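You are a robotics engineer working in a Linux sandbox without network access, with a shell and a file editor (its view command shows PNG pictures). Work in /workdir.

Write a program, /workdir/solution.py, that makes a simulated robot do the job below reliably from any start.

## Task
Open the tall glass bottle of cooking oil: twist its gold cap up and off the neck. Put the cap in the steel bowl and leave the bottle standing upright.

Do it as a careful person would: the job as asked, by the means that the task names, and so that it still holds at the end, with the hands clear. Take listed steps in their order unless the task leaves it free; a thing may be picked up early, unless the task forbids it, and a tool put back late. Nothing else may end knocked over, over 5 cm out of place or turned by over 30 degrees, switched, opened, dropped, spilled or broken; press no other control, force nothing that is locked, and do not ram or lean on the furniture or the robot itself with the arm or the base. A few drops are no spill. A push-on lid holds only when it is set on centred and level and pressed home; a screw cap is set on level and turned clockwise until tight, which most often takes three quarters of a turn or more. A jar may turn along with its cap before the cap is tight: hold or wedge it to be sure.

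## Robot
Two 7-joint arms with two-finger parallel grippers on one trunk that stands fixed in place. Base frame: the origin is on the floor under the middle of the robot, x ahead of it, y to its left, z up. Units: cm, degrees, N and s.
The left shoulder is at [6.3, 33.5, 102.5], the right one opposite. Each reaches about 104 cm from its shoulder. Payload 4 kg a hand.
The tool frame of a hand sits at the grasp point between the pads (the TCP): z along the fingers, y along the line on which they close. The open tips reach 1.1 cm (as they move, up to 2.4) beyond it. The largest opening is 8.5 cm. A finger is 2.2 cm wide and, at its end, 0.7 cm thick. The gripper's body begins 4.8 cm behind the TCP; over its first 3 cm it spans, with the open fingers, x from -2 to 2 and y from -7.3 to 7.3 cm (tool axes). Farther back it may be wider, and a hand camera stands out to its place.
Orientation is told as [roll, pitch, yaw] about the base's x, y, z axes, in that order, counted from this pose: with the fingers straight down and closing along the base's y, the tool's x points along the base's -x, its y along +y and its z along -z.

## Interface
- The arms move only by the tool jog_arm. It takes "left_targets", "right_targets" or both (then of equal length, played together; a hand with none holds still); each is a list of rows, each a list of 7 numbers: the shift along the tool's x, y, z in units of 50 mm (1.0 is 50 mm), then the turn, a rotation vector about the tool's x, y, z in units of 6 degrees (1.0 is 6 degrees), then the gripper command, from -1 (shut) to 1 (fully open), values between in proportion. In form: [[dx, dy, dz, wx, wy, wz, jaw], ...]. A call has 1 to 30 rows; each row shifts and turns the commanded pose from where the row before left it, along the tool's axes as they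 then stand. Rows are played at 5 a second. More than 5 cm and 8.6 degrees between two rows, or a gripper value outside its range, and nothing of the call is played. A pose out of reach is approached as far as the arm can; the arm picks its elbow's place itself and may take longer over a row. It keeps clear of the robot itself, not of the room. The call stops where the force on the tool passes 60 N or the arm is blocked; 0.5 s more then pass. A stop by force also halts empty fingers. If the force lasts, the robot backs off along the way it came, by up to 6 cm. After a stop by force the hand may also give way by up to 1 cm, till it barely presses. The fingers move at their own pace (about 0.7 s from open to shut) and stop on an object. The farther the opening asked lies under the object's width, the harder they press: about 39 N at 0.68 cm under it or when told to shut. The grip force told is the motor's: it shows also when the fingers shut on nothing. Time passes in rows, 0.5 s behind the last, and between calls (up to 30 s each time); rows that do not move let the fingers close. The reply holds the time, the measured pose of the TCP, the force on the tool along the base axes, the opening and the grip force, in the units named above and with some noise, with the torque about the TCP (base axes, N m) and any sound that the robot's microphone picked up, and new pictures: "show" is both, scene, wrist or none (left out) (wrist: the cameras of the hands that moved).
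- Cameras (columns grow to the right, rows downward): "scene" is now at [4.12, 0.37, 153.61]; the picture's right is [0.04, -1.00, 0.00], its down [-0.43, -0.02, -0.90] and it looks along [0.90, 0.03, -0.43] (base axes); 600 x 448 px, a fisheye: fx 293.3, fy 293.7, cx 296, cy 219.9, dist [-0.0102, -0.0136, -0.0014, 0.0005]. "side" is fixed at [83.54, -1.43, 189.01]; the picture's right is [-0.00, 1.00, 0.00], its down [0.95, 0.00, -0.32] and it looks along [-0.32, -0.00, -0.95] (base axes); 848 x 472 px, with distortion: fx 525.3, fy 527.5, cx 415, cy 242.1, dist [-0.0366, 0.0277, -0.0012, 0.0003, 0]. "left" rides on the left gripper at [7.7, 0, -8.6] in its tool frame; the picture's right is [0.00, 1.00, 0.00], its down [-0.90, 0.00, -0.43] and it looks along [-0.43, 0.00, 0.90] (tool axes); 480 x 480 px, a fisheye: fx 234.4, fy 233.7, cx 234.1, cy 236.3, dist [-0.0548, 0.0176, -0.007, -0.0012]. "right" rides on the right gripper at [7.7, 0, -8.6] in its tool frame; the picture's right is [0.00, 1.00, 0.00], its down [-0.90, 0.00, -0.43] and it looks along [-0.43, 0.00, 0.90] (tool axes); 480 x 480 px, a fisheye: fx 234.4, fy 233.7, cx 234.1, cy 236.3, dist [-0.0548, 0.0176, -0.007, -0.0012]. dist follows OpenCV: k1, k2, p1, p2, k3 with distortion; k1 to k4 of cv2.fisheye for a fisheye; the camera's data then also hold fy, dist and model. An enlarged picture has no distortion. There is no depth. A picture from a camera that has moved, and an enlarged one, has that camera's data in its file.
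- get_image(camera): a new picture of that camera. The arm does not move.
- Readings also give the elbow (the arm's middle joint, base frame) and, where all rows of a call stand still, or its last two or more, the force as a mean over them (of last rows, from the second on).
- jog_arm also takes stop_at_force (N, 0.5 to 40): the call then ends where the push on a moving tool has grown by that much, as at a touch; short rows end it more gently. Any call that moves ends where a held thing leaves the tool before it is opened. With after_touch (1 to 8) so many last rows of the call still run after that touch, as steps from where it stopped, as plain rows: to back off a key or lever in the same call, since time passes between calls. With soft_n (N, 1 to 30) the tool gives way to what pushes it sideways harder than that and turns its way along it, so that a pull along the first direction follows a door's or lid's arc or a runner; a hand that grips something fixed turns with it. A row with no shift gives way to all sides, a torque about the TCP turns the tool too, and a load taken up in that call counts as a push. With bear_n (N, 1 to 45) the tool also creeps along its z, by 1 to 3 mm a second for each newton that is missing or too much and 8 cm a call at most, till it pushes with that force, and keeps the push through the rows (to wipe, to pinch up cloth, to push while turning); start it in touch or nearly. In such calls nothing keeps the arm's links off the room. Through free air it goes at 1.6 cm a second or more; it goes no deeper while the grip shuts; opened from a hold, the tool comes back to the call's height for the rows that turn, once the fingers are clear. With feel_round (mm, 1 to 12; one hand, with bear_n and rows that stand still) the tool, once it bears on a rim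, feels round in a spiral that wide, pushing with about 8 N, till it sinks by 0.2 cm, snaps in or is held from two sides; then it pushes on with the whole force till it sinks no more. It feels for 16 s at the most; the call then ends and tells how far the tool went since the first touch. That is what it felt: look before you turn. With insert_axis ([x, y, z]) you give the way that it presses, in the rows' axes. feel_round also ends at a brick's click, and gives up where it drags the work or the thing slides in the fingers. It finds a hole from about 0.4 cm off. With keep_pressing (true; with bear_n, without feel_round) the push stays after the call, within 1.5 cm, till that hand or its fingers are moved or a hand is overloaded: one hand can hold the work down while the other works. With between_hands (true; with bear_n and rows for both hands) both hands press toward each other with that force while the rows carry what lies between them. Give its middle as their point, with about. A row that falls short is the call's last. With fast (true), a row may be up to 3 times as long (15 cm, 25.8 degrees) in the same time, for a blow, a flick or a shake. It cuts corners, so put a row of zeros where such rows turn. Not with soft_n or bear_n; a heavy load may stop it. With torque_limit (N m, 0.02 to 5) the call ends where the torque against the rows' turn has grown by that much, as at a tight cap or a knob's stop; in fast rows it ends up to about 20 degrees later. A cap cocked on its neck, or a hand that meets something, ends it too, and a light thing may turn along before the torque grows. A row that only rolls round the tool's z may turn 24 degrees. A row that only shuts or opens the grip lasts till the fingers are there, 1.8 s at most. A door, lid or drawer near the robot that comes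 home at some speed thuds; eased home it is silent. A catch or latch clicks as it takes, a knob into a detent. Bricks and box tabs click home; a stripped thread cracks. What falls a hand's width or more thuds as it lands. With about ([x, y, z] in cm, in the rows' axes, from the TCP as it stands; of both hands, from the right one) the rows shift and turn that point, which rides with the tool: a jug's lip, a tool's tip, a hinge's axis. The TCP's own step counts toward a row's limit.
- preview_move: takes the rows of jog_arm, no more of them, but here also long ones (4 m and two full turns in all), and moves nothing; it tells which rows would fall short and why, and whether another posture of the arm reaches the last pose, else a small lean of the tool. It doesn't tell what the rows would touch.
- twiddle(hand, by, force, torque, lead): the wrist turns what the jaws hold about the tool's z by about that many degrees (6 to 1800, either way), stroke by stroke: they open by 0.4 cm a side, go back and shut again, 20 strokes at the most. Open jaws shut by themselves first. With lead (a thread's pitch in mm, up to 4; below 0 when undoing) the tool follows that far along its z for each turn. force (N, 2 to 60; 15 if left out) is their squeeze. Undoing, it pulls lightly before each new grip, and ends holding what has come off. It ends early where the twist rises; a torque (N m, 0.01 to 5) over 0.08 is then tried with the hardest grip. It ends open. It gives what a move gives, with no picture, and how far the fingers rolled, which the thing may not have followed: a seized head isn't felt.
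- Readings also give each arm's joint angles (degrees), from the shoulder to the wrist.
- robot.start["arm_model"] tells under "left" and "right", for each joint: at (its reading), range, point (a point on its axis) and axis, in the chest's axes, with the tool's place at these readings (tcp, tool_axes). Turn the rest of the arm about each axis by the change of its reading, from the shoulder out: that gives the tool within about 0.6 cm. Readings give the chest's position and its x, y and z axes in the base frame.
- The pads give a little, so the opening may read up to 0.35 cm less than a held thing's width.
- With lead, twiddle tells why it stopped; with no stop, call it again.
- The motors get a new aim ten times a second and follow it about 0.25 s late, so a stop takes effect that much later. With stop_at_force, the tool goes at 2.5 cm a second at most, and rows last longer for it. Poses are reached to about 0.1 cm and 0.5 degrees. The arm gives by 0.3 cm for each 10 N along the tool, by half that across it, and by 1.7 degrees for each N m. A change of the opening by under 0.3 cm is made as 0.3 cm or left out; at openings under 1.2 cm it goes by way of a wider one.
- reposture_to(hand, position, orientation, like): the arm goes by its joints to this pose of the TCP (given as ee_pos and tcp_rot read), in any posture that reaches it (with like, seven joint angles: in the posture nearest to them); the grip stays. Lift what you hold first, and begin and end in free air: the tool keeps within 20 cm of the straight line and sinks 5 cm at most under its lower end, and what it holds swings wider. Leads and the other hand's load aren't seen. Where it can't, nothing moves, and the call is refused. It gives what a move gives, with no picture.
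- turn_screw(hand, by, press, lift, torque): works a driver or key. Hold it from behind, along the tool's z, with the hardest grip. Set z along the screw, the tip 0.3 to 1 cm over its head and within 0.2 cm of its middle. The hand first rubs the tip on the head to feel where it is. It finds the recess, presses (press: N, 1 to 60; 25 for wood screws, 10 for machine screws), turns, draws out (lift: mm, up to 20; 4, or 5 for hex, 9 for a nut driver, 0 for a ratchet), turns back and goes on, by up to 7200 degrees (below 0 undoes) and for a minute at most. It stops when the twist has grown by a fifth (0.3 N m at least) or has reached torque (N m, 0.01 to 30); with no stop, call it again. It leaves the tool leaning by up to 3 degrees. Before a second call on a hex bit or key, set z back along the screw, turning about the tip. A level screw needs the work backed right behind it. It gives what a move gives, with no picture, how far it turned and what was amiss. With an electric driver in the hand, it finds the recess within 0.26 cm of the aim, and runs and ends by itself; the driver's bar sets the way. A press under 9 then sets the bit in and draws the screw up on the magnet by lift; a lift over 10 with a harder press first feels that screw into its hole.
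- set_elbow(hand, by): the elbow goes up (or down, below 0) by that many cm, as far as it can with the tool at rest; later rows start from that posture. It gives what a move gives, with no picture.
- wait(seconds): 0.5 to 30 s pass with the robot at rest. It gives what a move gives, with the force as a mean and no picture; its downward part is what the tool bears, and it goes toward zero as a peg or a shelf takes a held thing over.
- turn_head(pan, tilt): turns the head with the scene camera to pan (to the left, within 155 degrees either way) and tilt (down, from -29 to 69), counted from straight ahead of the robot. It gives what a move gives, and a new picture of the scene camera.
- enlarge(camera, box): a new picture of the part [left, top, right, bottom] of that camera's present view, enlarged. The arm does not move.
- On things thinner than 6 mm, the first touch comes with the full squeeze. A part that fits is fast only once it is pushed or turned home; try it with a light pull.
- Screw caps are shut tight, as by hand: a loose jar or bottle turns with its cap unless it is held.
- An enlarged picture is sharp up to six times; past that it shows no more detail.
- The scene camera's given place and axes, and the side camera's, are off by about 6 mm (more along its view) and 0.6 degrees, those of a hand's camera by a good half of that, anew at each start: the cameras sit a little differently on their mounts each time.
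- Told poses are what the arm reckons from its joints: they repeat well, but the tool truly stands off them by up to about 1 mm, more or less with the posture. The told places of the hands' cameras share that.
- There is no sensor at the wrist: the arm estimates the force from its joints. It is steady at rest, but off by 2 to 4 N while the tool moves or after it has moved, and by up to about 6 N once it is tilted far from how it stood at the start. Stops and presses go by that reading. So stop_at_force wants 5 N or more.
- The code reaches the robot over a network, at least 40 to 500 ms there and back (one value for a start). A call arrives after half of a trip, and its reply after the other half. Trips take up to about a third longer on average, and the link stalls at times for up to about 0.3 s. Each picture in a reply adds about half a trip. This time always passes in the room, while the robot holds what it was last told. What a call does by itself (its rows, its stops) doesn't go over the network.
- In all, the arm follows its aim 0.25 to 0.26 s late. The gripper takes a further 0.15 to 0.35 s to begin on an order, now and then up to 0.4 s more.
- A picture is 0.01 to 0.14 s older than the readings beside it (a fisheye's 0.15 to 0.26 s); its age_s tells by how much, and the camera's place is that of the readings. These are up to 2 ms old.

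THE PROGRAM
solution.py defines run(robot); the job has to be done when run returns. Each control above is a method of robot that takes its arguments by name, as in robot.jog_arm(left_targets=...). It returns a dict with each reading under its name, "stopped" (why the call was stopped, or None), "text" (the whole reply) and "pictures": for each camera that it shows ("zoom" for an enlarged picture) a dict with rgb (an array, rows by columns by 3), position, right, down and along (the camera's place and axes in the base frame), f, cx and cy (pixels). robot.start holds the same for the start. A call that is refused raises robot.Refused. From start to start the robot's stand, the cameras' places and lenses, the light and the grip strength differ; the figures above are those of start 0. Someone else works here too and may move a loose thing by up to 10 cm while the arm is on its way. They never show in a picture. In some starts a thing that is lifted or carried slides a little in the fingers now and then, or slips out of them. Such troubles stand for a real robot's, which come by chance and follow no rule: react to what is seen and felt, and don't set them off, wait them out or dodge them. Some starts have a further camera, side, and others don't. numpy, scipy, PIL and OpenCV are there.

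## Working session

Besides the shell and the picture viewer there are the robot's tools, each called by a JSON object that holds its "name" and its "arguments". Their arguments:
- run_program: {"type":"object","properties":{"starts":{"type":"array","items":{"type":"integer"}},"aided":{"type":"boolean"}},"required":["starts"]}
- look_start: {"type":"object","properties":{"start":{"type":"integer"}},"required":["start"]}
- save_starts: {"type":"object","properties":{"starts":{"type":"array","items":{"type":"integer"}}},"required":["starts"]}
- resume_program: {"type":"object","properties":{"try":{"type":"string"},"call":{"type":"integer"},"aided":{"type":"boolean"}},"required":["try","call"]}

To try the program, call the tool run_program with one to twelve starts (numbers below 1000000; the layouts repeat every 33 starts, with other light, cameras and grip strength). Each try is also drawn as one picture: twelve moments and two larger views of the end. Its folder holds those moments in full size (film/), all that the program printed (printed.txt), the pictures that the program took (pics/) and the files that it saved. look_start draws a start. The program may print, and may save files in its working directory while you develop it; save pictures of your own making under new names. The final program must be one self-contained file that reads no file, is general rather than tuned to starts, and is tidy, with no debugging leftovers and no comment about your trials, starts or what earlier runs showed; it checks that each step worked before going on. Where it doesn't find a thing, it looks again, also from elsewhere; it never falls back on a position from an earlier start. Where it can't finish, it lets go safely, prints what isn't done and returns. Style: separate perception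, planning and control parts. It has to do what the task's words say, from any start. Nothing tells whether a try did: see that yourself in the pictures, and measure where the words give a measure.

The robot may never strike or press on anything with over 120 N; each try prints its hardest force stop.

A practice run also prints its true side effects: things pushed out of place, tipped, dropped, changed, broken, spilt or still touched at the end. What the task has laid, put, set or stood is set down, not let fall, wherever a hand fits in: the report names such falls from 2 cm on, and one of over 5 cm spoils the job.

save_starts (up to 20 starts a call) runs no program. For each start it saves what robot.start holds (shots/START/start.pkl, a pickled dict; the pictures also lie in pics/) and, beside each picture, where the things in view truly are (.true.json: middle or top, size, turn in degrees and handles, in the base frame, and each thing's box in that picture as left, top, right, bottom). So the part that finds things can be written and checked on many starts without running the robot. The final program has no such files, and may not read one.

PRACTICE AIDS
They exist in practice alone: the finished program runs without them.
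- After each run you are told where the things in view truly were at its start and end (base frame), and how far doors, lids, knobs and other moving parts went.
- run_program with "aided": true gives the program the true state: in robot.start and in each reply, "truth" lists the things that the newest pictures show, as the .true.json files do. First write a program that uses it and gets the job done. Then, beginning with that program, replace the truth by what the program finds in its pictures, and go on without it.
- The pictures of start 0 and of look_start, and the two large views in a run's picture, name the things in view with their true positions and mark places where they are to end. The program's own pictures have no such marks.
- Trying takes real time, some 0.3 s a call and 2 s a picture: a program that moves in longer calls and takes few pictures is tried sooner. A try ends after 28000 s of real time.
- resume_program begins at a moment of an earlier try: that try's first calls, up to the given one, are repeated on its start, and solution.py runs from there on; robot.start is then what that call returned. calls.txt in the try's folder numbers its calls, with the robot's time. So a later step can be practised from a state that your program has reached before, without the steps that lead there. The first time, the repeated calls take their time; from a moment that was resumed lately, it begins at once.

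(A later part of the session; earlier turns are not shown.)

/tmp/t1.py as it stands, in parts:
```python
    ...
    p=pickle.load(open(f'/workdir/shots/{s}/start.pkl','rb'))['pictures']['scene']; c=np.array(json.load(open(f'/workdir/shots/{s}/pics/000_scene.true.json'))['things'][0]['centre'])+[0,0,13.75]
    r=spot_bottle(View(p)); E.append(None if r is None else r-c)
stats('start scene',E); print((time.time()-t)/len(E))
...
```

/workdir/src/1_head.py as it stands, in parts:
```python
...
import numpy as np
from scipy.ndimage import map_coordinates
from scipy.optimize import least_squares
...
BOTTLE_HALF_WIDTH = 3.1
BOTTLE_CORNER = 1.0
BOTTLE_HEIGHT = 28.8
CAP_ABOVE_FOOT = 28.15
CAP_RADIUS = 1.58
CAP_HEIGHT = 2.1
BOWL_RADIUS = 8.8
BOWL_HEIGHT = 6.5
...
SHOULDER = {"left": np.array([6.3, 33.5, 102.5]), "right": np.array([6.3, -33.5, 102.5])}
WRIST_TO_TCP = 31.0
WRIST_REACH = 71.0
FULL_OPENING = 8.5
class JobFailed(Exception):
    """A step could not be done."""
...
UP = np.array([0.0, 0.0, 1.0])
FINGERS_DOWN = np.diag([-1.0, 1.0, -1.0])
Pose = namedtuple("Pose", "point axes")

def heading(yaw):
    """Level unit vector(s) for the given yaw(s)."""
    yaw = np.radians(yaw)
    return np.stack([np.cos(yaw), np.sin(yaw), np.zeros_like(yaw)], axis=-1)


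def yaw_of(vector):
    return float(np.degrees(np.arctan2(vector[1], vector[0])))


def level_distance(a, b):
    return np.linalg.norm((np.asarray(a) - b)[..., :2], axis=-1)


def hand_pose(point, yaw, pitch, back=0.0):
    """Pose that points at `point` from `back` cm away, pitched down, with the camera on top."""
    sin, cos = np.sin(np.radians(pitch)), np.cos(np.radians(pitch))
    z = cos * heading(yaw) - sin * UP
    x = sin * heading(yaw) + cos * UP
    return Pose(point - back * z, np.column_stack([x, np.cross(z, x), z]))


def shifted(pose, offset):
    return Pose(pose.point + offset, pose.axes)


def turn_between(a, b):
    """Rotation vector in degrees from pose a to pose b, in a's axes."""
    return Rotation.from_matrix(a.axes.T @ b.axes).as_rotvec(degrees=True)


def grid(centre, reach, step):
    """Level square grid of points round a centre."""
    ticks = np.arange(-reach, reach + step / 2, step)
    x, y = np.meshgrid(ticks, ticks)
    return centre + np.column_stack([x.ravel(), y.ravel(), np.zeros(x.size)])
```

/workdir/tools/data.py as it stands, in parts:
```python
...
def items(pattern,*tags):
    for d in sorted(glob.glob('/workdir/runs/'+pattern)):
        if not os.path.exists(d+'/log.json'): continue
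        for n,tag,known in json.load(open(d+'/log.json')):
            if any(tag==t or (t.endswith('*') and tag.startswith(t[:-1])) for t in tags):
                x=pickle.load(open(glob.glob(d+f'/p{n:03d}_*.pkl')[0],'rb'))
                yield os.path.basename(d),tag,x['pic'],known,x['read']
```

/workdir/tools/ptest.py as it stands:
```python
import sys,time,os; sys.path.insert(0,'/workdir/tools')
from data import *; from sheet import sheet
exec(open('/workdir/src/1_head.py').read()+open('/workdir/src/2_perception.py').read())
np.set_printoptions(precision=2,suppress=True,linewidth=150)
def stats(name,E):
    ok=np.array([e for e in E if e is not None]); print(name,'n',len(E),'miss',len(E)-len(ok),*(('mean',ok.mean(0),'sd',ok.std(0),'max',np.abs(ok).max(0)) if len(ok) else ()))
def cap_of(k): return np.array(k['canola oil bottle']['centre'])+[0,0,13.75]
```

```bash
cd /workdir && python3 - <<'E'
import re
s=open('src/1_head.py').read()
s=s.replace("from scipy.ndimage import map_coordinates","from scipy.ndimage import map_coordinates, maximum_filter")
s=s.replace("BOTTLE_CORNER = 1.0\nBOTTLE_HEIGHT = 28.8\n","BOTTLE_SHOULDER = 23.0\n")
s=s.replace("CAP_RADIUS = 1.58\nCAP_HEIGHT = 2.1","CAP_RADIUS = 1.5\nCAP_HEIGHT = 2.25")
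s=s.replace("WRIST_REACH = 71.0","WRIST_REACH = 71.5")
s=s.replace('''def heading(yaw):''','''def unit(vectors):
    return vectors / (np.linalg.norm(vectors, axis=-1, keepdims=True) + 1e-9)


def heading(yaw):''')
s=s.replace('''def grid(centre''','''def backed_off(pose, distance):
    return shifted(pose, -distance * pose.axes[:, 2])


def poses_between(a, b, count):
    """`count` evenly spaced poses that lead on from a and end at b."""
    turn = turn_between(a, b)
    return [Pose(a.point + share * (b.point - a.point),
                 a.axes @ Rotation.from_rotvec(share * turn, degrees=True).as_matrix())
            for share in np.arange(1, count + 1) / count]


def grid(centre''')
open('src/1_head.py','w').write(s+"\n\n")
E
cat > src/2_perception.py <<'E'
# ------------------------------------------------------------------------------------------------
# Perception
# ------------------------------------------------------------------------------------------------

def ramp(values, low, high):
    return np.clip((values - low) / (high - low), 0.0, 1.0)


class View:
    """A picture (fisheye or enlarged) with its camera."""

    def __init__(self, picture):
        self.rgb = np.asarray(picture["rgb"], np.float32)
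        self.origin = np.asarray(picture["position"], float)
        self.axes = np.array([picture["right"], picture["down"], picture["along"]], float)
        self.focal = np.array([picture["f"], picture.get("fy", picture["f"])], float)
        self.centre = np.array([picture["cx"], picture["cy"]], float)
        self.size = np.array(self.rgb.shape[1::-1])
        self.fisheye = picture.get("model") == "fisheye"
        self.dist = np.asarray(picture.get("dist", np.zeros(4)), float)

    def _bend(self, angle):
        return angle * np.polyval([*self.dist[::-1], 1.0], angle ** 2)

    def project(self, points):
        local = (np.asarray(points) - self.origin) @ self.axes.T
        across, depth = local[..., :2], local[..., 2:]
        if not self.fisheye:
            return self.centre + self.focal * across / np.maximum(depth, 1e-3)
        angle = np.minimum(np.arctan2(np.linalg.norm(across, axis=-1, keepdims=True), depth), 1.5)
        return self.centre + self.focal * unit(across) * self._bend(angle)

    def rays(self, pixels):
        across = (np.asarray(pixels, float) - self.centre) / self.focal
        radius = np.linalg.norm(across, axis=-1, keepdims=True)
        angles = np.linspace(0.0, 1.4, 281)
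        angle = np.interp(radius, self._bend(angles), angles) if self.fisheye else np.arctan(radius)
        return np.concatenate([unit(across) * np.sin(angle), np.cos(angle)], axis=-1) @ self.axes

    def sample(self, image, points):
        """Values of an image of this view at points in space; 0 outside the picture."""
        pixels = self.project(points)
        return map_coordinates(image, [pixels[..., 1], pixels[..., 0]], order=1)

    def pixels_per_cm(self, point):
        across = unit(np.cross(point - self.origin, self.axes[1]))
        return np.linalg.norm(self.project(point + across) - self.project(point))

    @cached_property
    def amber(self):
        """Saturation of the pixels whose hue is that of gold or oil, 0 for the others."""
        red, green, blue = cv2.split(cv2.GaussianBlur(self.rgb, (0, 0), 0.7))
        spread = np.maximum(red - blue, 0.0)
        hue = (green - blue) / np.maximum(spread, 1.0)
        return spread / (red + 12.0) * ramp(hue, 0.15, 0.3) * ramp(-hue, -1.2, -1.0)

    @cached_property
    def shade(self):
        """Logarithm of the brightness."""
        return np.log(cv2.GaussianBlur(self.rgb.mean(axis=2), (0, 0), 1.0) + 12.0)


def amber_over(view, feet, sideways, heights, threshold):
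    """Amber share of a pattern of points that stands over each foot and faces the camera."""
    across = unit(np.cross(feet - view.origin, UP))
    side, height = (a.reshape(-1, 1, 1) for a in np.meshgrid(sideways, heights))
    values = view.sample(view.amber, feet + side * across + height * UP)
    return ramp(values, threshold - 0.12, threshold + 0.12).mean(axis=0)


def oil_score(view, feet):
    """How much each foot looks like that of an upright bottle: oil, with clear glass over it."""
    oil = amber_over(view, feet, [-1.5, 0.0, 1.5], np.linspace(0.0, 11.0, 8), 0.52)
    beside = amber_over(view, feet, [-5.5, 5.5], [2.0, 5.0, 8.0], 0.52)
    above = amber_over(view, feet, [-0.7, 0.7], [18.0, 20.0, 22.0, 24.0], 0.42)
    return np.maximum(oil - beside, 0.0) * (1.0 - above)


def cap_score(view, feet):
    """How much each foot has a small gold spot over it, at the height of the cap."""
    cap = amber_over(view, feet, [-1.0, 0.0, 1.0], CAP_ABOVE_FOOT + np.array([-0.6, 0.6]), 0.42)
    return np.maximum(cap - amber_over(view, feet, [-2.6, 2.6], [CAP_ABOVE_FOOT], 0.42), 0.0)


def spot_capped_bottle(view):
    """Rough middle of the cap on its bottle, anywhere in the view."""
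    _, _, stats, middles = cv2.connectedComponentsWithStats((view.amber > 0.42).astype("u1"))
    areas = stats[1:, cv2.CC_STAT_AREA]
    spots = middles[1:][(areas >= 15) & (areas < 5000)]
    if not len(spots):
        return None
    ranges = np.geomspace(12.0, 140.0, 200)[:, None]
    caps = (view.origin + view.rays(spots)[:, None] * ranges).reshape(-1, 3)
    feet = caps - CAP_ABOVE_FOOT * UP
    scores = cap_score(view, feet) * oil_score(view, feet)
    return caps[np.argmax(scores)] if scores.max() > 0.25 else None


def find_standing_bottle(views, near, reach):
    """Foot of the upright bottle, with or without its cap, on the level of `near`."""
    feet = grid(near, reach, 0.5)
    scores = np.array([oil_score(view, feet) for view in views])
    total = scores.sum(axis=0)
    top = total >= total.max() - 0.05
    return feet[top].mean(axis=0) if scores[:, top].max() > 0.5 else None


def gold_outline(view, guess):
    """Outline pixels of the gold patch that lies most on the guessed place of the cap."""
    scale = view.pixels_per_cm(guess)
    mask = cv2.morphologyEx((view.amber > 0.36).astype("u1"), cv2.MORPH_OPEN, np.ones((5, 5)))
    highlight = np.ones((1, int(0.4 * scale) * 2 + 1))
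    mask = cv2.morphologyEx(mask, cv2.MORPH_CLOSE, highlight)
    rows, columns = np.indices(mask.shape)
    middle = view.project(guess)
    near = np.hypot(columns - middle[0], rows - middle[1]) < 2.0 * scale
    count, labels = cv2.connectedComponents(mask)
    overlaps = np.bincount(labels[near & (mask > 0)], minlength=count)
    if overlaps.max() < 1.5 * scale ** 2:
        return None
    return cv2.convexHull(cv2.findNonZero((labels == overlaps.argmax()).astype("u1")))[:, 0]


def measure_cap(view, guess):
    """Middle of the upright cap, by fitting a cylinder's outline to it in an enlarged view."""
    outline = gold_outline(view, guess)
    if outline is None:
        return None
    ring = CAP_RADIUS * heading(np.arange(0.0, 360.0, 6.0))
    rims = np.concatenate([ring + CAP_HEIGHT / 2 * UP, ring - CAP_HEIGHT / 2 * UP])
    directions = heading(np.arange(0.0, 360.0, 10.0))[:, :2].T
    extents = (outline @ directions).max(axis=0)
    scale = view.pixels_per_cm(guess)

    def misfit(middle):
        return ((view.project(middle + rims) @ directions).max(axis=0) - extents) / scale

    fit = least_squares(misfit, least_squares(misfit, guess).x, loss="cauchy", f_scale=0.03)
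    fits = np.mean(np.abs(fit.fun) < 0.1) > 0.7
    plausible = np.linalg.norm(fit.x - guess) < 0.25 * np.linalg.norm(guess - view.origin)
    return fit.x if fits and plausible else None


def cancel_camera_error(sightings):
    """Place of a thing from (place seen, hand pose) pairs taken round it with one hand's camera.

    The camera's error turns with the hand, so views from different sides tell it from the place.
    """
    rows = [np.hstack([np.eye(3), pose.axes]) for _, pose in sightings]
    values = [seen for seen, _ in sightings]
    error_is_small = 0.25 * np.eye(6)[3:]
    solution = np.linalg.lstsq(np.vstack([*rows, error_is_small]),
                               np.concatenate([*values, np.zeros(3)]), rcond=None)[0]
    return solution[:3]


def measure_bottle_yaw(view, foot):
    """Yaw (modulo 90) of the square bottle, from the near outline of its foot."""
    normals = heading(yaw_of(view.origin - foot) + np.linspace(-75.0, 75.0, 61))
    middles = grid(foot, 1.6, 0.1)[:, None]
    best_score, best_yaw = 0.4, None
    for yaw in np.arange(0.0, 90.0, 2.5):
        sides = heading(np.array([yaw, yaw + 90.0]))
        reach = BOTTLE_HALF_WIDTH / (np.abs(normals @ sides.T) ** 6).sum(axis=1) ** (1 / 6)
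        inside, outside = (view.sample(view.amber, middles + (reach + gap)[:, None] * normals)
                           for gap in (-0.2, 0.2))
        score = (ramp(inside, 0.2, 0.5) - ramp(outside, 0.2, 0.5)).mean(axis=1).max()
        if score > best_score:
            best_score, best_yaw = score, yaw
    return best_yaw


def rim_score(view, feet):
    """Share of the rim that is dark inside and light outside, for bowls standing at `feet`."""
    ring = heading(np.arange(0.0, 360.0, 10.0))
    rims = feet[:, None] + BOWL_HEIGHT * UP
    inside = view.sample(view.shade, rims + (BOWL_RADIUS - 1.1) * ring)
    outside = view.sample(view.shade, rims + (BOWL_RADIUS + 0.6) * ring)
    return (np.clip((outside - inside) / 0.8, -1.0, 1.0) * (inside > 0)).mean(axis=1)


def find_bowl(views, near, reach):
    """Middle of the bowl's foot, on the level of `near` and within reach of it."""
    feet = grid(near, reach, 1.0)
    feet = grid(feet[np.argmax(sum(rim_score(view, feet) for view in views))], 2.0, 0.2)
    scores = np.array([rim_score(view, feet) for view in views])
    total = scores.sum(axis=0)
    top = total >= total.max() - 0.02
    return feet[top].mean(axis=0) if scores[:, top].max() > 0.5 else None


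def gold_spot_score(view, points):
    """How much each point looks like the middle of a gold spot of the cap's size."""
    toward = points - view.origin
    across = unit(np.cross(toward, view.axes[1]))
    down = unit(np.cross(toward, across))
    angles = np.radians(np.arange(0.0, 360.0, 30.0)).reshape(-1, 1, 1)
    ring = np.cos(angles) * across + np.sin(angles) * down
    core, edge, around = (ramp(view.sample(view.amber, points + radius * ring), 0.3, 0.55).mean(0)
                          for radius in (0.5, 1.1, 3.0))
    return (core + edge) / 2 - around


def find_loose_cap(views, near, reach):
    """Spot on the level of `near` where the cap lies; of several views, two have to agree."""
    spots = grid(near, reach, 0.4)
    scores = np.array([gold_spot_score(view, spots + CAP_HEIGHT / 2 * UP) for view in views])
    side = int(round(np.sqrt(len(spots))))
    seen_near = maximum_filter(scores.reshape(-1, side, side), (1, 9, 9)) > 0.5
    agreed = seen_near.sum(axis=0).ravel() >= min(2, len(views))
    if not agreed.any():
        return None
    total = np.where(agreed, scores.sum(axis=0), -np.inf)
    best = np.argmax(total)
    top = (total >= total[best] - 0.1) & (level_distance(spots, spots[best]) < 2.0)
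    return spots[top].mean(axis=0)


E
cat > src/3_planning.py <<'E'
# ------------------------------------------------------------------------------------------------
# Planning
# ------------------------------------------------------------------------------------------------

# Where each hand waits and looks: offset from the bottle's foot, yaw, pitch and posture.
READY = {"left": ([-29.0, 15.0, 31.0], -25.0, 15.0, [25, 35, -35, 120, -50, -60, 30]),
         "right": ([-25.0, -11.0, 43.0], 20.0, 42.0, [10, 5, -10, 85, 10, 50, -10])}

HOLD_HEIGHT = 13.3  # Over the bowl's rim and under the hand that works on the cap.
HOLD_PITCH = 3.0
HOLD_STANDOFFS = (20.0, 13.0, 7.5)
CAP_STANDOFF = 11.5
CAP_OPENING = 5.5
HOVER_HEIGHTS = (20.0, 12.0)
PICK_HEIGHT = 2.9

# The hand as balls (x, y, z, radius) in tool axes: fingers, linkage, body, camera and wrist.
HAND_BALLS = np.array([[0.0, 3.0, 0.7, 1.2], [0.0, -3.0, 0.7, 1.2],
                       [0.0, 4.2, -3.0, 1.7], [0.0, -4.2, -3.0, 1.7],
                       [0.0, 4.8, -6.3, 2.2], [0.0, -4.8, -6.3, 2.2],
                       [-2.5, 0.0, -9.7, 3.5], [7.5, 0.0, -8.7, 2.8], [4.2, 0.0, -15.5, 4.8],
                       [0.0, 0.0, -19.0, 4.8], [0.0, 0.0, -25.0, 4.8], [0.0, 0.0, -31.0, 5.5]])


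class Swing(namedtuple("Swing", "cap pitch first last")):
    """The arc on which the right hand goes round the cap, from yaw `first` to yaw `last`."""

    def pose(self, yaw, back=0.0):
        return hand_pose(self.cap + 0.15 * UP, yaw, self.pitch, back + 0.6)

    def arc(self, start, end, back=0.0):
        count = int(np.ceil(abs(end - start) / 6.0)) + 1
        return [self.pose(yaw, back) for yaw in np.linspace(start, end, count)]


def within_reach(side, pose):
    return np.linalg.norm(backed_off(pose, WRIST_TO_TCP).point - SHOULDER[side]) <= WRIST_REACH


def ready_pose(side, foot):
    offset, yaw, pitch, _ = READY[side]
    return hand_pose(foot + offset, yaw, pitch)


def hold_pose(foot, yaw, back=0.0):
    return hand_pose(foot + HOLD_HEIGHT * UP, yaw, HOLD_PITCH, back)


def off_square(yaw, bottle_yaw):
    return abs((yaw - bottle_yaw + 45.0) % 90.0 - 45.0)


def plan_hold_yaw(foot, bottle_yaw):
    """Yaw within the left hand's reach at which it meets the bottle most squarely."""
    yaws = [yaw for yaw in np.arange(-50.0, 12.0, 2.0) if within_reach("left", hold_pose(foot, yaw))]
    if not yaws:
        raise JobFailed("the bottle is out of the left hand's reach")
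    return min(yaws, key=lambda yaw: off_square(yaw, bottle_yaw))


def plan_swing(cap):
    """The steepest swing of a useful width; a steep one stays well over the holding hand."""
    yaws = yaw_of(cap - SHOULDER["right"]) + np.arange(-22.0, 39.0, 2.0)
    for pitch in (25.0, 22.0, 19.0, 16.0):
        swing = Swing(cap, pitch, yaws[0], yaws[-1])
        reached = [yaw for yaw in yaws if within_reach("right", swing.pose(yaw))]
        if reached and reached[-1] - reached[0] >= 30.0:
            return swing._replace(first=reached[0], last=reached[-1])
    raise JobFailed("the cap is out of the right hand's reach")


def clearance(poses, foot, bowl):
    """Least gap between the hand at these poses and the bottle, the bowl's wall and the table."""
    balls = np.array([pose.point + HAND_BALLS[:, :3] @ pose.axes.T for pose in poses])
    heights = balls[..., 2] - foot[2]

    def gap(sideways, top):
        return np.hypot(np.maximum(sideways, 0.0), np.maximum(heights - top, 0.0))

    from_axis = level_distance(balls, foot)
    gaps = np.min([gap(from_axis - 1.3 * BOTTLE_HALF_WIDTH, BOTTLE_SHOULDER),
                   gap(from_axis - CAP_RADIUS, CAP_ABOVE_FOOT + CAP_HEIGHT / 2),
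                   gap(np.abs(level_distance(balls, bowl) - BOWL_RADIUS), BOWL_HEIGHT),
                   heights + 1.0], axis=0)
    return (gaps - HAND_BALLS[:, 3]).min()


def plan_descent(side, start, spot, foot, bowl):
    """Poses from `start` down onto a spot on the table: two to look from and the lowest."""
    best_score, best = -np.inf, None
    for pitch in np.arange(72.0, 35.0, -6.0):
        for veer in np.arange(-45.0, 46.0, 15.0):
            yaw = yaw_of(spot - SHOULDER[side]) + veer
            lowest = hand_pose(spot + PICK_HEIGHT * UP, yaw, pitch)
            poses = [hand_pose(spot + HOVER_HEIGHTS[0] * UP, yaw, pitch - 17.0),
                     hand_pose(spot + HOVER_HEIGHTS[1] * UP, yaw, pitch - 5.0), lowest]
            if not all(within_reach(side, pose) for pose in poses):
                continue
            way = [pose for a, b in zip([start, *poses], poses) for pose in poses_between(a, b, 6)]
            gap = clearance(way, foot, bowl)
            score = min(gap, 1.5) + 0.02 * pitch - 0.005 * abs(veer)
            if gap > 0.3 and score > best_score:
                best_score, best = score, poses
    return best


E
cat > src/4_control.py <<'E'
# ------------------------------------------------------------------------------------------------
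# Control
# ------------------------------------------------------------------------------------------------

ROW_SHIFT = 5.0
ROW_TURN = 6.0
MOST_ROWS = 30


class Link:
    """Makes the robot's calls and keeps its latest readings."""

    def __init__(self, robot):
        self.robot = robot
        self.readings = dict(robot.start)

    def call(self, name, **arguments):
        try:
            reply = getattr(self.robot, name)(**arguments)
        except self.robot.Refused as refusal:
            raise JobFailed(f"{name} was refused: {refusal}") from refusal
        self.readings.update(reply)
        return reply


class Cameras:
    def __init__(self, link):
        self.link = link

    def look(self, camera):
        return View(self.link.call("get_image", camera=camera)["pictures"][camera])

    def turn_head(self, pan, tilt):
        return View(self.link.call("turn_head", pan=pan, tilt=tilt)["pictures"]["scene"])

    def zoom(self, camera, point, radius, view=None):
        """Enlarged view of what lies within `radius` of a point; `view` is the present view."""
        view = view or self.look(camera)
        half = np.clip(radius * view.pixels_per_cm(point), 12.0, 150.0)
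        middle = np.clip(view.project(point), half, view.size - half)
        box = [int(edge) for edge in (*(middle - half), *(middle + half))]
        return View(self.link.call("enlarge", camera=camera, box=box)["pictures"]["zoom"])


class Arm:
    def __init__(self, link, side):
        self.link = link
        self.side = side
        self.jaw = 1.0

    def _read(self, name):
        return np.asarray(self.link.readings[f"{self.side}_{name}"], float)

    @property
    def pose(self):
        turn = Rotation.from_euler("xyz", self._read("tcp_rot"), degrees=True)
        return Pose(self._read("ee_pos"), turn.as_matrix() @ FINGERS_DOWN)

    @property
    def yaw(self):
        return yaw_of(self.pose.axes[:, 2])

    @property
    def width(self):
        return float(self._read("width"))

    @property
    def holding(self):
        return self.jaw == -1.0 and self.width > 1.0

    def _jog(self, rows, **options):
        return self.link.call("jog_arm", **{f"{self.side}_targets": rows}, **options)["stopped"]

    def play(self, poses, **options):
        """One row for each step from pose to pose. Returns why the call was stopped, if it was."""
        rows = [[*(a.axes.T @ (b.point - a.point) / ROW_SHIFT).tolist(),
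                 *(turn_between(a, b) / ROW_TURN).tolist(), self.jaw]
                for a, b in zip(poses, poses[1:])]
        return self._jog(rows, **options)

    def head_for(self, goal, step=2.5, **options):
        """Go straight for a pose, `step` cm a row. Returns why the call was stopped, if it was."""
        start = self.pose
        count = max(np.linalg.norm(goal.point - start.point) / step,
                    np.linalg.norm(turn_between(start, goal)) / ROW_TURN, 1)
        count = min(int(np.ceil(count)), MOST_ROWS)
        return self.play([start, *poses_between(start, goal, count)], **options)

    def _arrive(self, goal, stopped):
        if not stopped and np.linalg.norm(self.pose.point - goal.point) > 0.2:
            stopped = self.head_for(goal)
        if stopped or np.linalg.norm(self.pose.point - goal.point) > 0.7:
            raise JobFailed(f"the {self.side} hand did not arrive: {stopped or 'it fell short'}")

    def move(self, goal, step=2.5):
        self._arrive(goal, self.head_for(goal, step))

    def follow(self, poses):
        """Go along closely spaced poses, of which the first is about the present one."""
        self._arrive(poses[-1], self.play([self.pose, *poses[1:]]))

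    def reposture(self, goal, like):
        turn = Rotation.from_matrix(goal.axes @ FINGERS_DOWN)
        reply = self.link.call("reposture_to", hand=self.side, position=goal.point.tolist(),
                               orientation=turn.as_euler("xyz", degrees=True).tolist(), like=like)
        self._arrive(goal, reply["stopped"])

    def set_elbow_height(self, height):
        self.link.call("set_elbow", hand=self.side, by=float(height - self._read("elbow")[2]))

    def open(self, width=FULL_OPENING):
        self.jaw = 2.0 * width / FULL_OPENING - 1.0
        for _ in range(3):
            self._jog([[0.0] * 6 + [self.jaw]])
            if self.width > width - 0.5:
                return
        raise JobFailed(f"the {self.side} hand did not open")

    def grip(self, least, most):
        """Shut the fingers; what they hold has to be between `least` and `most` cm wide."""
        self.jaw = -1.0
        for _ in range(2):
            self._jog([[0.0] * 6 + [self.jaw]])
            if self.width <= most:
                break
        if not least <= self.width <= most:
            raise JobFailed(f"the {self.side} hand shut to {self.width:.1f} cm, "
                            f"not to between {least} and {most}")


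E
cat > src/5_job.py <<'E'
# ------------------------------------------------------------------------------------------------
# The job
# ------------------------------------------------------------------------------------------------

HEAD_VIEWS = ((0.0, 35.0), (-30.0, 30.0), (30.0, 30.0), (0.0, 15.0), (0.0, 50.0))
ATTEMPTS = 4
LOOKS = 14
FIRST_PULL_AFTER = 285.0
MOST_TURN = 1100.0


class Job:
    def __init__(self, robot):
        link = Link(robot)
        self.cameras = Cameras(link)
        self.left, self.right = Arm(link, "left"), Arm(link, "right")
        self.foot = self.bowl = None
        self.carrier = None
        self.turned = 0.0
        self.opened = self.cap_in_bowl = self.bottle_stands = False

    # Looking.

    def sight_cap(self, camera, view=None):
        """Middle of the cap on its bottle as one camera sees it, or None."""
        view = view or self.cameras.look(camera)
        rough = spot_capped_bottle(view)
        if rough is None:
            return None
        return measure_cap(self.cameras.zoom(camera, rough, 4.5, view), rough)

    def sight_capped_bottle(self, cameras):
        """Foot of the capped bottle, from the first camera that sees it, or None."""
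        for camera in cameras:
            cap = self.sight_cap(camera)
            if cap is not None:
                return cap - CAP_ABOVE_FOOT * UP
        return None

    def search_bottle(self):
        """Look all round for the capped bottle, if need be with the hands out of the way."""
        for _ in range(2):
            for pan, tilt in HEAD_VIEWS:
                cap = self.sight_cap("scene", self.cameras.turn_head(pan, tilt))
                if cap is not None:
                    return cap - CAP_ABOVE_FOOT * UP
            foot = self.sight_capped_bottle(("left", "right"))
            if foot is not None:
                return foot
            for arm, outward in ((self.left, 9.0), (self.right, -9.0)):
                arm.move(shifted(arm.pose, [0.0, outward, 0.0]))
        raise JobFailed("the capped bottle was not found")

    def search(self, finder, name):
        """Look for a thing on the table with all cameras; move them till it is found."""
        views = [self.cameras.look(camera) for camera in ("scene", "left", "right")]
        lookouts = [(self.right, [5.0, -12.0, -3.0]), (self.left, [8.0, 12.0, 4.0]),
                    (self.right, [6.0, 8.0, -2.0])]
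        while (place := finder(views, self.foot, 42.0)) is None:
            if not lookouts:
                raise JobFailed(f"the {name} was not found")
            arm, offset = lookouts.pop(0)
            ready = ready_pose(arm.side, self.foot)
            arm.move(shifted(ready, offset))
            views += [self.cameras.look(arm.side), self.cameras.look("scene")]
            arm.move(ready)
        return place

    # Opening the bottle.

    def hold_bottle(self):
        """Close in by stages, looking again at each, and take the bottle with the left hand."""
        yaw, stage = plan_hold_yaw(self.foot, 0.0), 0
        for _ in range(LOOKS):
            self.left.move(hold_pose(self.foot, yaw, HOLD_STANDOFFS[stage]))
            view = self.cameras.look("left")
            cap = self.sight_cap("left", view)
            foot = (self.sight_capped_bottle(("right", "scene")) if cap is None
                    else cap - CAP_ABOVE_FOOT * UP)
            if foot is None:
                raise JobFailed("the bottle was lost from sight")
            moved, self.foot = level_distance(foot, self.foot), foot
            if moved > 2.5:
                ahead = (foot - self.left.pose.point) @ heading(yaw)
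                self.left.move(backed_off(self.left.pose, max(HOLD_STANDOFFS[1] - ahead, 0.0)))
                yaw, stage = plan_hold_yaw(foot, yaw), min(stage, 1)
            elif stage < len(HOLD_STANDOFFS) - 1:
                stage += 1
            else:
                bottle_yaw = measure_bottle_yaw(view, foot)
                square = yaw if bottle_yaw is None else plan_hold_yaw(foot, bottle_yaw)
                if abs(square - yaw) <= 10.0:
                    self.left.move(hold_pose(foot, yaw, HOLD_STANDOFFS[-1]))
                    self.left.move(hold_pose(foot, yaw), step=1.5)
                    self.left.grip(5.6, 7.0)
                    return
                self.left.move(hold_pose(foot, yaw, HOLD_STANDOFFS[1]))
                yaw, stage = square, 1
        raise JobFailed("the bottle did not stay in one place")

    def reach_for_cap(self):
        """Measure the cap from both ends of the swing and put the open fingers round it."""
        swing = plan_swing(self.foot + CAP_ABOVE_FOOT * UP)
        self.right.open(CAP_OPENING)
        self.right.move(swing.pose(swing.last, CAP_STANDOFF))
        self.right.set_elbow_height(swing.cap[2] - 5.0)
        sightings = []
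        for share in (1.0, 0.0, 0.3, 0.7):
            yaw = swing.first + share * (swing.last - swing.first)
            if abs(yaw - self.right.yaw) > 2.0:
                self.right.follow(swing.arc(self.right.yaw, yaw, CAP_STANDOFF))
            seen = measure_cap(self.cameras.zoom("right", swing.cap, 4.5), swing.cap)
            if seen is not None:
                sightings.append((seen, self.right.pose))
            if len(sightings) == 2:
                break
        if not sightings:
            raise JobFailed("the cap was not seen on the bottle")
        cap = cancel_camera_error(sightings)
        cap[2] = (cap[2] + swing.cap[2]) / 2
        self.foot[2] = cap[2] - CAP_ABOVE_FOOT
        swing = swing._replace(cap=cap)
        self.right.move(swing.pose(self.right.yaw, 4.0))
        self.right.move(swing.pose(self.right.yaw), step=1.0)
        return swing

    def cap_comes_up(self):
        """Pull lightly: a free cap rises with the right hand, a fast one lifts the left one too."""
        def hands_apart():
            return self.right.pose.point[2] - self.left.pose.point[2]

        start, before = self.right.pose, hands_apart()
        rise = [start, *poses_between(start, shifted(start, 0.8 * UP), 4)]
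        stopped = self.right.play(rise)
        if stopped:
            raise JobFailed(f"the pull on the cap was stopped: {stopped}")
        if hands_apart() - before > 0.45:
            return True
        self.right.play(rise[::-1])
        return False

    def unscrew(self, swing):
        """Turn the cap anticlockwise, stroke by stroke, till it is free."""
        while self.turned < MOST_TURN:
            if self.right.yaw - swing.first > 2.0:
                self.right.follow(swing.arc(self.right.yaw, swing.first))
            self.right.grip(2.7, 3.7)
            start = self.right.yaw
            stopped = self.right.play(swing.arc(swing.first, swing.last))
            stroke = self.right.yaw - start
            self.turned += stroke
            if stroke < 15.0 or not (self.left.holding and self.right.holding):
                raise JobFailed(f"a stroke on the cap failed: {stopped or 'it fell short'}")
            if self.turned > FIRST_PULL_AFTER and self.cap_comes_up():
                return
            self.right.open(CAP_OPENING)
        raise JobFailed("the cap did not come free")

    def open_bottle(self):
        self.hold_bottle()
        swing = self.reach_for_cap()
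        self.unscrew(swing)
        self.opened, self.carrier = True, self.right
        self.right.move(swing.pose(self.right.yaw)._replace(
            point=self.right.pose.point + 2.7 * UP), step=0.5)
        self.right.move(shifted(self.right.pose, -9.0 * heading(self.right.yaw)), step=1.5)
        self.withdraw(self.left)

    # Bringing the cap to the bowl.

    def close_in(self, arm, spot, sight):
        """Come down over a spot, which `sight` finds anew at each stage; give the lowest pose."""
        stage = 0
        for _ in range(LOOKS):
            poses = plan_descent(arm.side, arm.pose, spot, self.foot, self.bowl)
            if poses is None:
                raise JobFailed(f"the {arm.side} hand has no clear way down")
            arm.move(poses[stage], step=2.0)
            seen = sight(spot)
            moved, spot = level_distance(seen, spot), seen
            if moved < 2.0 and stage == len(HOVER_HEIGHTS) - 1:
                return Pose(spot + PICK_HEIGHT * UP, poses[-1].axes)
            if moved < 2.0:
                stage += 1
        raise JobFailed("the hand's goal did not stay in one place")

    def sight_bowl(self, near):
        for camera in (self.carrier.side, "scene", "left", "right"):
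            bowl = find_bowl([self.cameras.look(camera)], near, 15.0)
            if bowl is not None:
                self.bowl = bowl
                return bowl
        raise JobFailed("the bowl was lost from sight")

    def lower_till_touch(self, arm, lowest):
        """Lower the held cap till it bears on something. True if that is at the table's level."""
        if arm.head_for(shifted(lowest, 2.2 * UP), step=1.0, stop_at_force=9.0):
            return False
        touched = arm.head_for(shifted(lowest, -1.5 * UP), step=0.2, stop_at_force=5.0)
        return bool(touched) and arm.holding

    def set_cap_in_bowl(self):
        arm = self.carrier
        for _ in range(3):
            lowest = self.close_in(arm, self.bowl, self.sight_bowl)
            hover = arm.pose
            landed = self.lower_till_touch(arm, lowest)
            if not arm.holding:
                raise JobFailed("the cap slipped from the hand")
            if landed and level_distance(self.sight_bowl(self.bowl), arm.pose.point) < 4.0:
                break
            arm.move(hover, step=1.5)
        else:
            raise JobFailed("the cap did not reach the bottom of the bowl")
        arm.open(5.0)
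        self.carrier = None
        arm.move(hover, step=1.5)
        cap = find_loose_cap([self.cameras.zoom(arm.side, self.bowl, 9.0)], self.bowl, 6.0)
        self.cap_in_bowl = cap is not None
        if cap is None:
            raise JobFailed("the cap was not seen in the bowl")

    def pick_up_cap(self, spot):
        def reaches(arm):
            return all(plan_descent(arm.side, arm.pose, goal, self.foot, self.bowl)
                       for goal in (spot, self.bowl))

        def sight(near):
            seen = find_loose_cap([self.cameras.zoom(arm.side, near, 12.0)], near, 10.0)
            if seen is None:
                raise JobFailed("the fallen cap was lost from sight")
            return seen

        arm = next(filter(reaches, (self.right, self.left)), None)
        if arm is None:
            raise JobFailed("the fallen cap is out of reach")
        arm.open(CAP_OPENING)
        lowest = self.close_in(arm, spot, sight)
        hover = arm.pose
        arm.head_for(lowest, step=1.0, stop_at_force=7.0)
        arm.grip(1.6, 4.0)
        self.carrier = arm
        arm.move(hover, step=1.5)

    def fetch_cap(self):
        """Get the cap into a hand from wherever it is, unless it lies in the bowl."""
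        foot = self.sight_capped_bottle(("left", "right", "scene"))
        if foot is None and not self.opened:
            foot = self.search_bottle()
        if foot is not None:
            self.foot, self.opened = foot, False
            self.bowl = self.search(find_bowl, "bowl")
            self.open_bottle()
            return
        self.check_bottle()
        self.bowl = self.search(find_bowl, "bowl")
        spot = self.search(find_loose_cap, "cap")
        self.cap_in_bowl = level_distance(spot, self.bowl) < BOWL_RADIUS - 2.5
        if not self.cap_in_bowl:
            self.pick_up_cap(spot)

    # Letting go, and the whole.

    def withdraw(self, arm):
        """Open a hand, draw it straight back and take it to where it waits."""
        ready = ready_pose(arm.side, self.foot)
        if np.linalg.norm(arm.pose.point - ready.point) > 2.0:
            if arm.jaw == -1.0:
                arm.open(FULL_OPENING if arm.width > 4.5 else CAP_OPENING)
            arm.head_for(backed_off(arm.pose, 9.0), step=1.5)
            arm.move(ready)
        arm.open()

    def check_bottle(self):
        self.foot = self.search(find_standing_bottle, "upright bottle")
        self.bottle_stands = True

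    def work(self):
        self.foot = self.search_bottle()
        for arm in (self.left, self.right):
            arm.reposture(ready_pose(arm.side, self.foot), READY[arm.side][-1])
        for _ in range(ATTEMPTS):
            try:
                if self.carrier is None:
                    self.fetch_cap()
                if self.carrier is not None:
                    self.set_cap_in_bowl()
            except JobFailed as reason:
                print(f"Setback: {reason}.")
            if self.carrier is not None and not self.carrier.holding:
                self.carrier = None
            for arm in (self.right, self.left):
                if arm is not self.carrier:
                    self.withdraw(arm)
            if self.cap_in_bowl:
                break
        self.check_bottle()


def run(robot):
    job = Job(robot)
    try:
        job.work()
    except JobFailed as reason:
        print(f"Stopped: {reason}.")
    print(job.opened, job.cap_in_bowl, job.bottle_stands)
E
cat > tools/devwrap.py <<'E'


# ---- development wrapper (not part of the final program)
import pickle as _pk, json as _js, sys as _sys
np.set_printoptions(precision=2,suppress=True,linewidth=170,formatter={'float':lambda v:'%.2f'%v})
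_LOG=open('log.txt','w',buffering=1); _known={}; _n=[0]; _idx=[]
def _log(*a): print(*a,file=_LOG)
_call=Link.call
def _logged(self,name,**k):
    who=_sys._getframe(1)
    while who and not isinstance(who.f_locals.get('self'),Job): who=who.f_back
    who=who.f_code.co_name if who else '?'
    o=_call(self,name,**k); r=self.readings
    for t in o.get('truth') or []:
        if t['name'] in('lid','canola oil bottle','steel bowl'):
            old=_known.get(t['name'])
            if old is None or np.linalg.norm(np.subtract(old['centre'],t['centre']))>.3: _log('    TRUTH',t['name'],t['centre'],t['yaw'],t['tilt'])
            _known[t['name']]=t
    for c,p in (o.get('pictures') or {}).items():
        _pk.dump(dict(pic=p,read={a:b for a,b in r.items() if a not in('pictures','arm_model')}),open(f'p{_n[0]:03d}_{c}.pkl','wb'))
        _idx.append((_n[0],f"{who}_{k.get('camera','scene')}{'_zoom' if c=='zoom' else ''}",dict(_known))); _log('   pic',_n[0],_idx[-1][1]); _n[0]+=1; _js.dump(_idx,open('log.json','w'))
    h=k.get('hand') or ('left' if 'left_targets' in k else 'right' if 'right_targets' in k else None)
    if h:
        a=Arm(self,h); z=a.pose.axes[:,2]
        _log(f"{r['t']:6.1f} {who:16s} {name[:3]} {h[0]} p{a.pose.point} y{a.yaw:.0f} p{np.degrees(-np.arcsin(z[2])):.0f} F{r[h+'_contact_force']} w{a.width} e{np.round(r[h+'_elbow']).astype(int).tolist()} q{np.round(r[h+'_joint angles']).astype(int).tolist()} {o['stopped'] or ''}")
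    return o
Link.call=_logged
def _trace(name):
    f=globals()[name]
    def g(*a):
        r=f(*a); _log('   ',name,'->',r); return r
    globals()[name]=g
for _f in ('spot_capped_bottle','measure_cap','cancel_camera_error','measure_bottle_yaw','find_bowl','find_loose_cap','find_standing_bottle','plan_swing'): _trace(_f)
E
cat > tools/build.sh <<'E'
#!/bin/bash
# build.sh [extra files appended]
cd /workdir && cat src/[1-5]_*.py "$@" > solution.py && python3 -m py_compile solution.py && wc -l solution.py
E
chmod +x tools/build.sh; tools/build.sh tools/devwrap.py; sed -i 's/spot_bottle/spot_capped_bottle/' /tmp/t1.py; python3 /tmp/t1.py
```

```text
896 solution.py
start scene n 40 miss 0 mean [ 3.05  0.08 -1.62] sd [3.13 0.61 1.65] max [8.43 1.99 4.48]
0.044716662168502806
a_scene n 16 miss 0 mean [ 3.47  0.1  -1.53] sd [3.61 0.46 1.81] max [10.65  0.89  4.61]
b_scene n 16 miss 0 mean [ 4.22 -0.01 -1.88] sd [3.25 0.48 1.43] max [10.7   0.92  4.2 ]
b_left n 16 miss 0 mean [ 0.76 -0.13 -0.53] sd [1.79 0.68 0.89] max [4.62 1.47 2.03]
b_right n 16 miss 0 mean [ 3.14  1.86 -2.8 ] sd [3.08 1.77 2.95] max [8.92 5.64 8.43]
c20_left n 16 miss 0 mean [ 0.13 -0.02 -0.07] sd [0.36 0.27 0.39] max [0.62 0.69 0.72]
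c13_left n 16 miss 0 mean [ 0.39 -0.08  0.11] sd [0.84 0.27 0.48] max [1.73 0.77 0.73]
c7.5_left n 16 miss 0 mean [ 0.28 -0.03  0.24] sd [0.44 0.19 0.38] max [1.19 0.33 1.01]
c7.5_right n 16 miss 0 mean [ 6.22  3.68 -5.03] sd [2.47 1.71 1.93] max [9.48 6.2  8.46]
l_left n 16 miss 16
m20_right n 16 miss 11 mean [-18.25 -14.71 -12.36] sd [0.51 1.38 1.42] max [19.04 16.55 14.71]
a_zoom n 16 miss 0 mean [-0.48 -0.08  0.22] sd [0.81 0.43 0.6 ] max [1.66 0.81 1.33]
f_zoom n 16 miss 0 mean [-0.09 -0.   -0.12] sd [0.22 0.25 0.36] max [0.52 0.45 0.58]
g_zoom n 16 miss 0 mean [-0.04  0.09 -0.08] sd [0.32 0.2  0.35] max [0.68 0.44 0.63]
yaw b_left n 16 miss 2 mean [5.36] sd [2.08] max [10.]
yaw b_right n 16 miss 1 mean [-4.83] sd [1.43] max [7.5]
yaw c20_left n 16 miss 2 mean [-3.21] sd [3.94] max [7.5]
yaw c13_left n 16 miss 0 mean [-1.72] sd [4.98] max [17.5]
yaw c7.5_left n 16 miss 0 mean [0.] sd [1.98] max [2.5]
bowl a_scene n 16 miss 0 mean [0.26 0.03 0.  ] sd [1.07 0.55 0.  ] max [1.9  1.28 0.  ]
bowl b_scene n 16 miss 0 mean [ 0.28 -0.09  0.  ] sd [1.11 0.6  0.  ] max [2.17 1.25 0.  ]
bowl b_left n 16 miss 0 mean [0.19 0.12 0.  ] sd [0.4  0.39 0.  ] max [1.1  0.65 0.  ]
bowl b_right n 16 miss 0 mean [-0.05  0.44  0.  ] sd [0.29 0.32 0.  ] max [0.58 1.24 0.  ]
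bowl l_left n 16 miss 0 mean [0.16 0.15 0.  ] sd [0.41 0.39 0.  ] max [1.23 0.65 0.  ]
bowl l_scene n 16 miss 0 mean [ 0.25 -0.06  0.  ] sd [1.16 0.65 0.  ] max [2.17 1.46 0.  ]
bowl m20_right n 16 miss 0 mean [0.13 0.33 0.  ] sd [0.33 0.24 0.  ] max [0.72 0.63 0.  ]
bowl m12_right n 16 miss 0 mean [0.25 0.15 0.  ] sd [0.46 0.23 0.  ] max [1.  0.4 0. ]
```

{"name": "run_program", "arguments": {"starts": [17,18,19], "aided": true}}

```text
start 17: the program ran to its end; ended at 140 s after 74 calls; force stops 0; side effects: none; picture: runs/011_start17/film.png
truly, at the start (base frame, cm): canola oil bottle middle [81.0, 0.0, 99.4], turned 180.0 degrees
truly, at the end (base frame, cm): canola oil bottle middle [81.0, 0.1, 99.4], turned -180.0 degrees; washing machine program dial middle [55.6, 3.5, 77.6], turned to -0.0 degrees (shut 0.0, open 315.0); washing machine soap drawer middle [64.7, 21.5, 77.0], slid to 0.0 (shut 0.0, open 20.0); steel bowl middle [68.0, -14.0, 88.2], turned 180.0 degrees; lid middle [67.0, -14.7, 86.4], turned 68.0 degrees
truly, parts that move: washing machine program dial turns from 0 (shut) to 315 (open) degrees: -0 at the start, -0 to -0 on the way, -0 at the end; washing machine soap drawer slides from 0 (shut) to 200 (open) mm: 0 at the start, 0 to 0 on the way, 0 at the end; washing machine stop cock turns from 0 (shut) to 90 (open) degrees: 90 at the start, 90 to 90 on the way, 90 at the end
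True True True

start 18: the program ran to its end; ended at 119 s after 74 calls; force stops 0; side effects: none; picture: runs/011_start18/film.png
truly, at the start (base frame, cm): canola oil bottle middle [86.0, 0.0, 99.4], turned 180.0 degrees
truly, at the end (base frame, cm): canola oil bottle middle [86.1, -0.1, 99.4], turned -180.0 degrees; washing machine program dial middle [60.6, 3.5, 77.6], turned to -0.0 degrees (shut 0.0, open 315.0); washing machine soap drawer middle [69.7, 21.5, 77.0], slid to 0.0 (shut 0.0, open 20.0); steel bowl middle [73.0, -14.0, 88.2], turned 180.0 degrees; lid middle [72.0, -14.4, 86.4], turned 77.0 degrees
truly, parts that move: washing machine program dial turns from 0 (shut) to 315 (open) degrees: -0 at the start, -0 to -0 on the way, -0 at the end; washing machine soap drawer slides from 0 (shut) to 200 (open) mm: 0 at the start, 0 to 0 on the way, 0 at the end; washing machine power button slides from 0 (shut) to 2 (open) mm: -0 at the start, -0 to -0 on the way, -0 at the end; washing machine start button slides from 0 (shut) to 2 (open) mm: -0 at the start, -0 to -0 on the way, -0 at the end; washing machine stop cock turns from 0 (shut) to 90 (open) degrees: 90 at the start, 90 to 90 on the way, 90 at the end
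True True True

start 19: the program ran to its end; ended at 122 s after 76 calls; force stops 0; side effects: none; picture: runs/011_start19/film.png
truly, at the start (base frame, cm): canola oil bottle middle [81.0, 0.0, 99.4], turned 180.0 degrees
truly, at the end (base frame, cm): canola oil bottle middle [81.1, 0.0, 99.4], turned 180.0 degrees; washing machine program dial middle [55.6, 3.5, 77.6], turned to -0.0 degrees (shut 0.0, open 315.0); washing machine soap drawer middle [64.7, 21.5, 77.0], slid to 0.0 (shut 0.0, open 20.0); steel bowl middle [68.0, -14.0, 88.2], turned 180.0 degrees; lid middle [66.5, -15.0, 86.4], turned 70.0 degrees
truly, parts that move: washing machine program dial turns from 0 (shut) to 315 (open) degrees: -0 at the start, -0 to -0 on the way, -0 at the end; washing machine soap drawer slides from 0 (shut) to 200 (open) mm: 0 at the start, 0 to 0 on the way, 0 at the end; washing machine stop cock turns from 0 (shut) to 90 (open) degrees: 90 at the start, 90 to 90 on the way, 90 at the end
True True True
```

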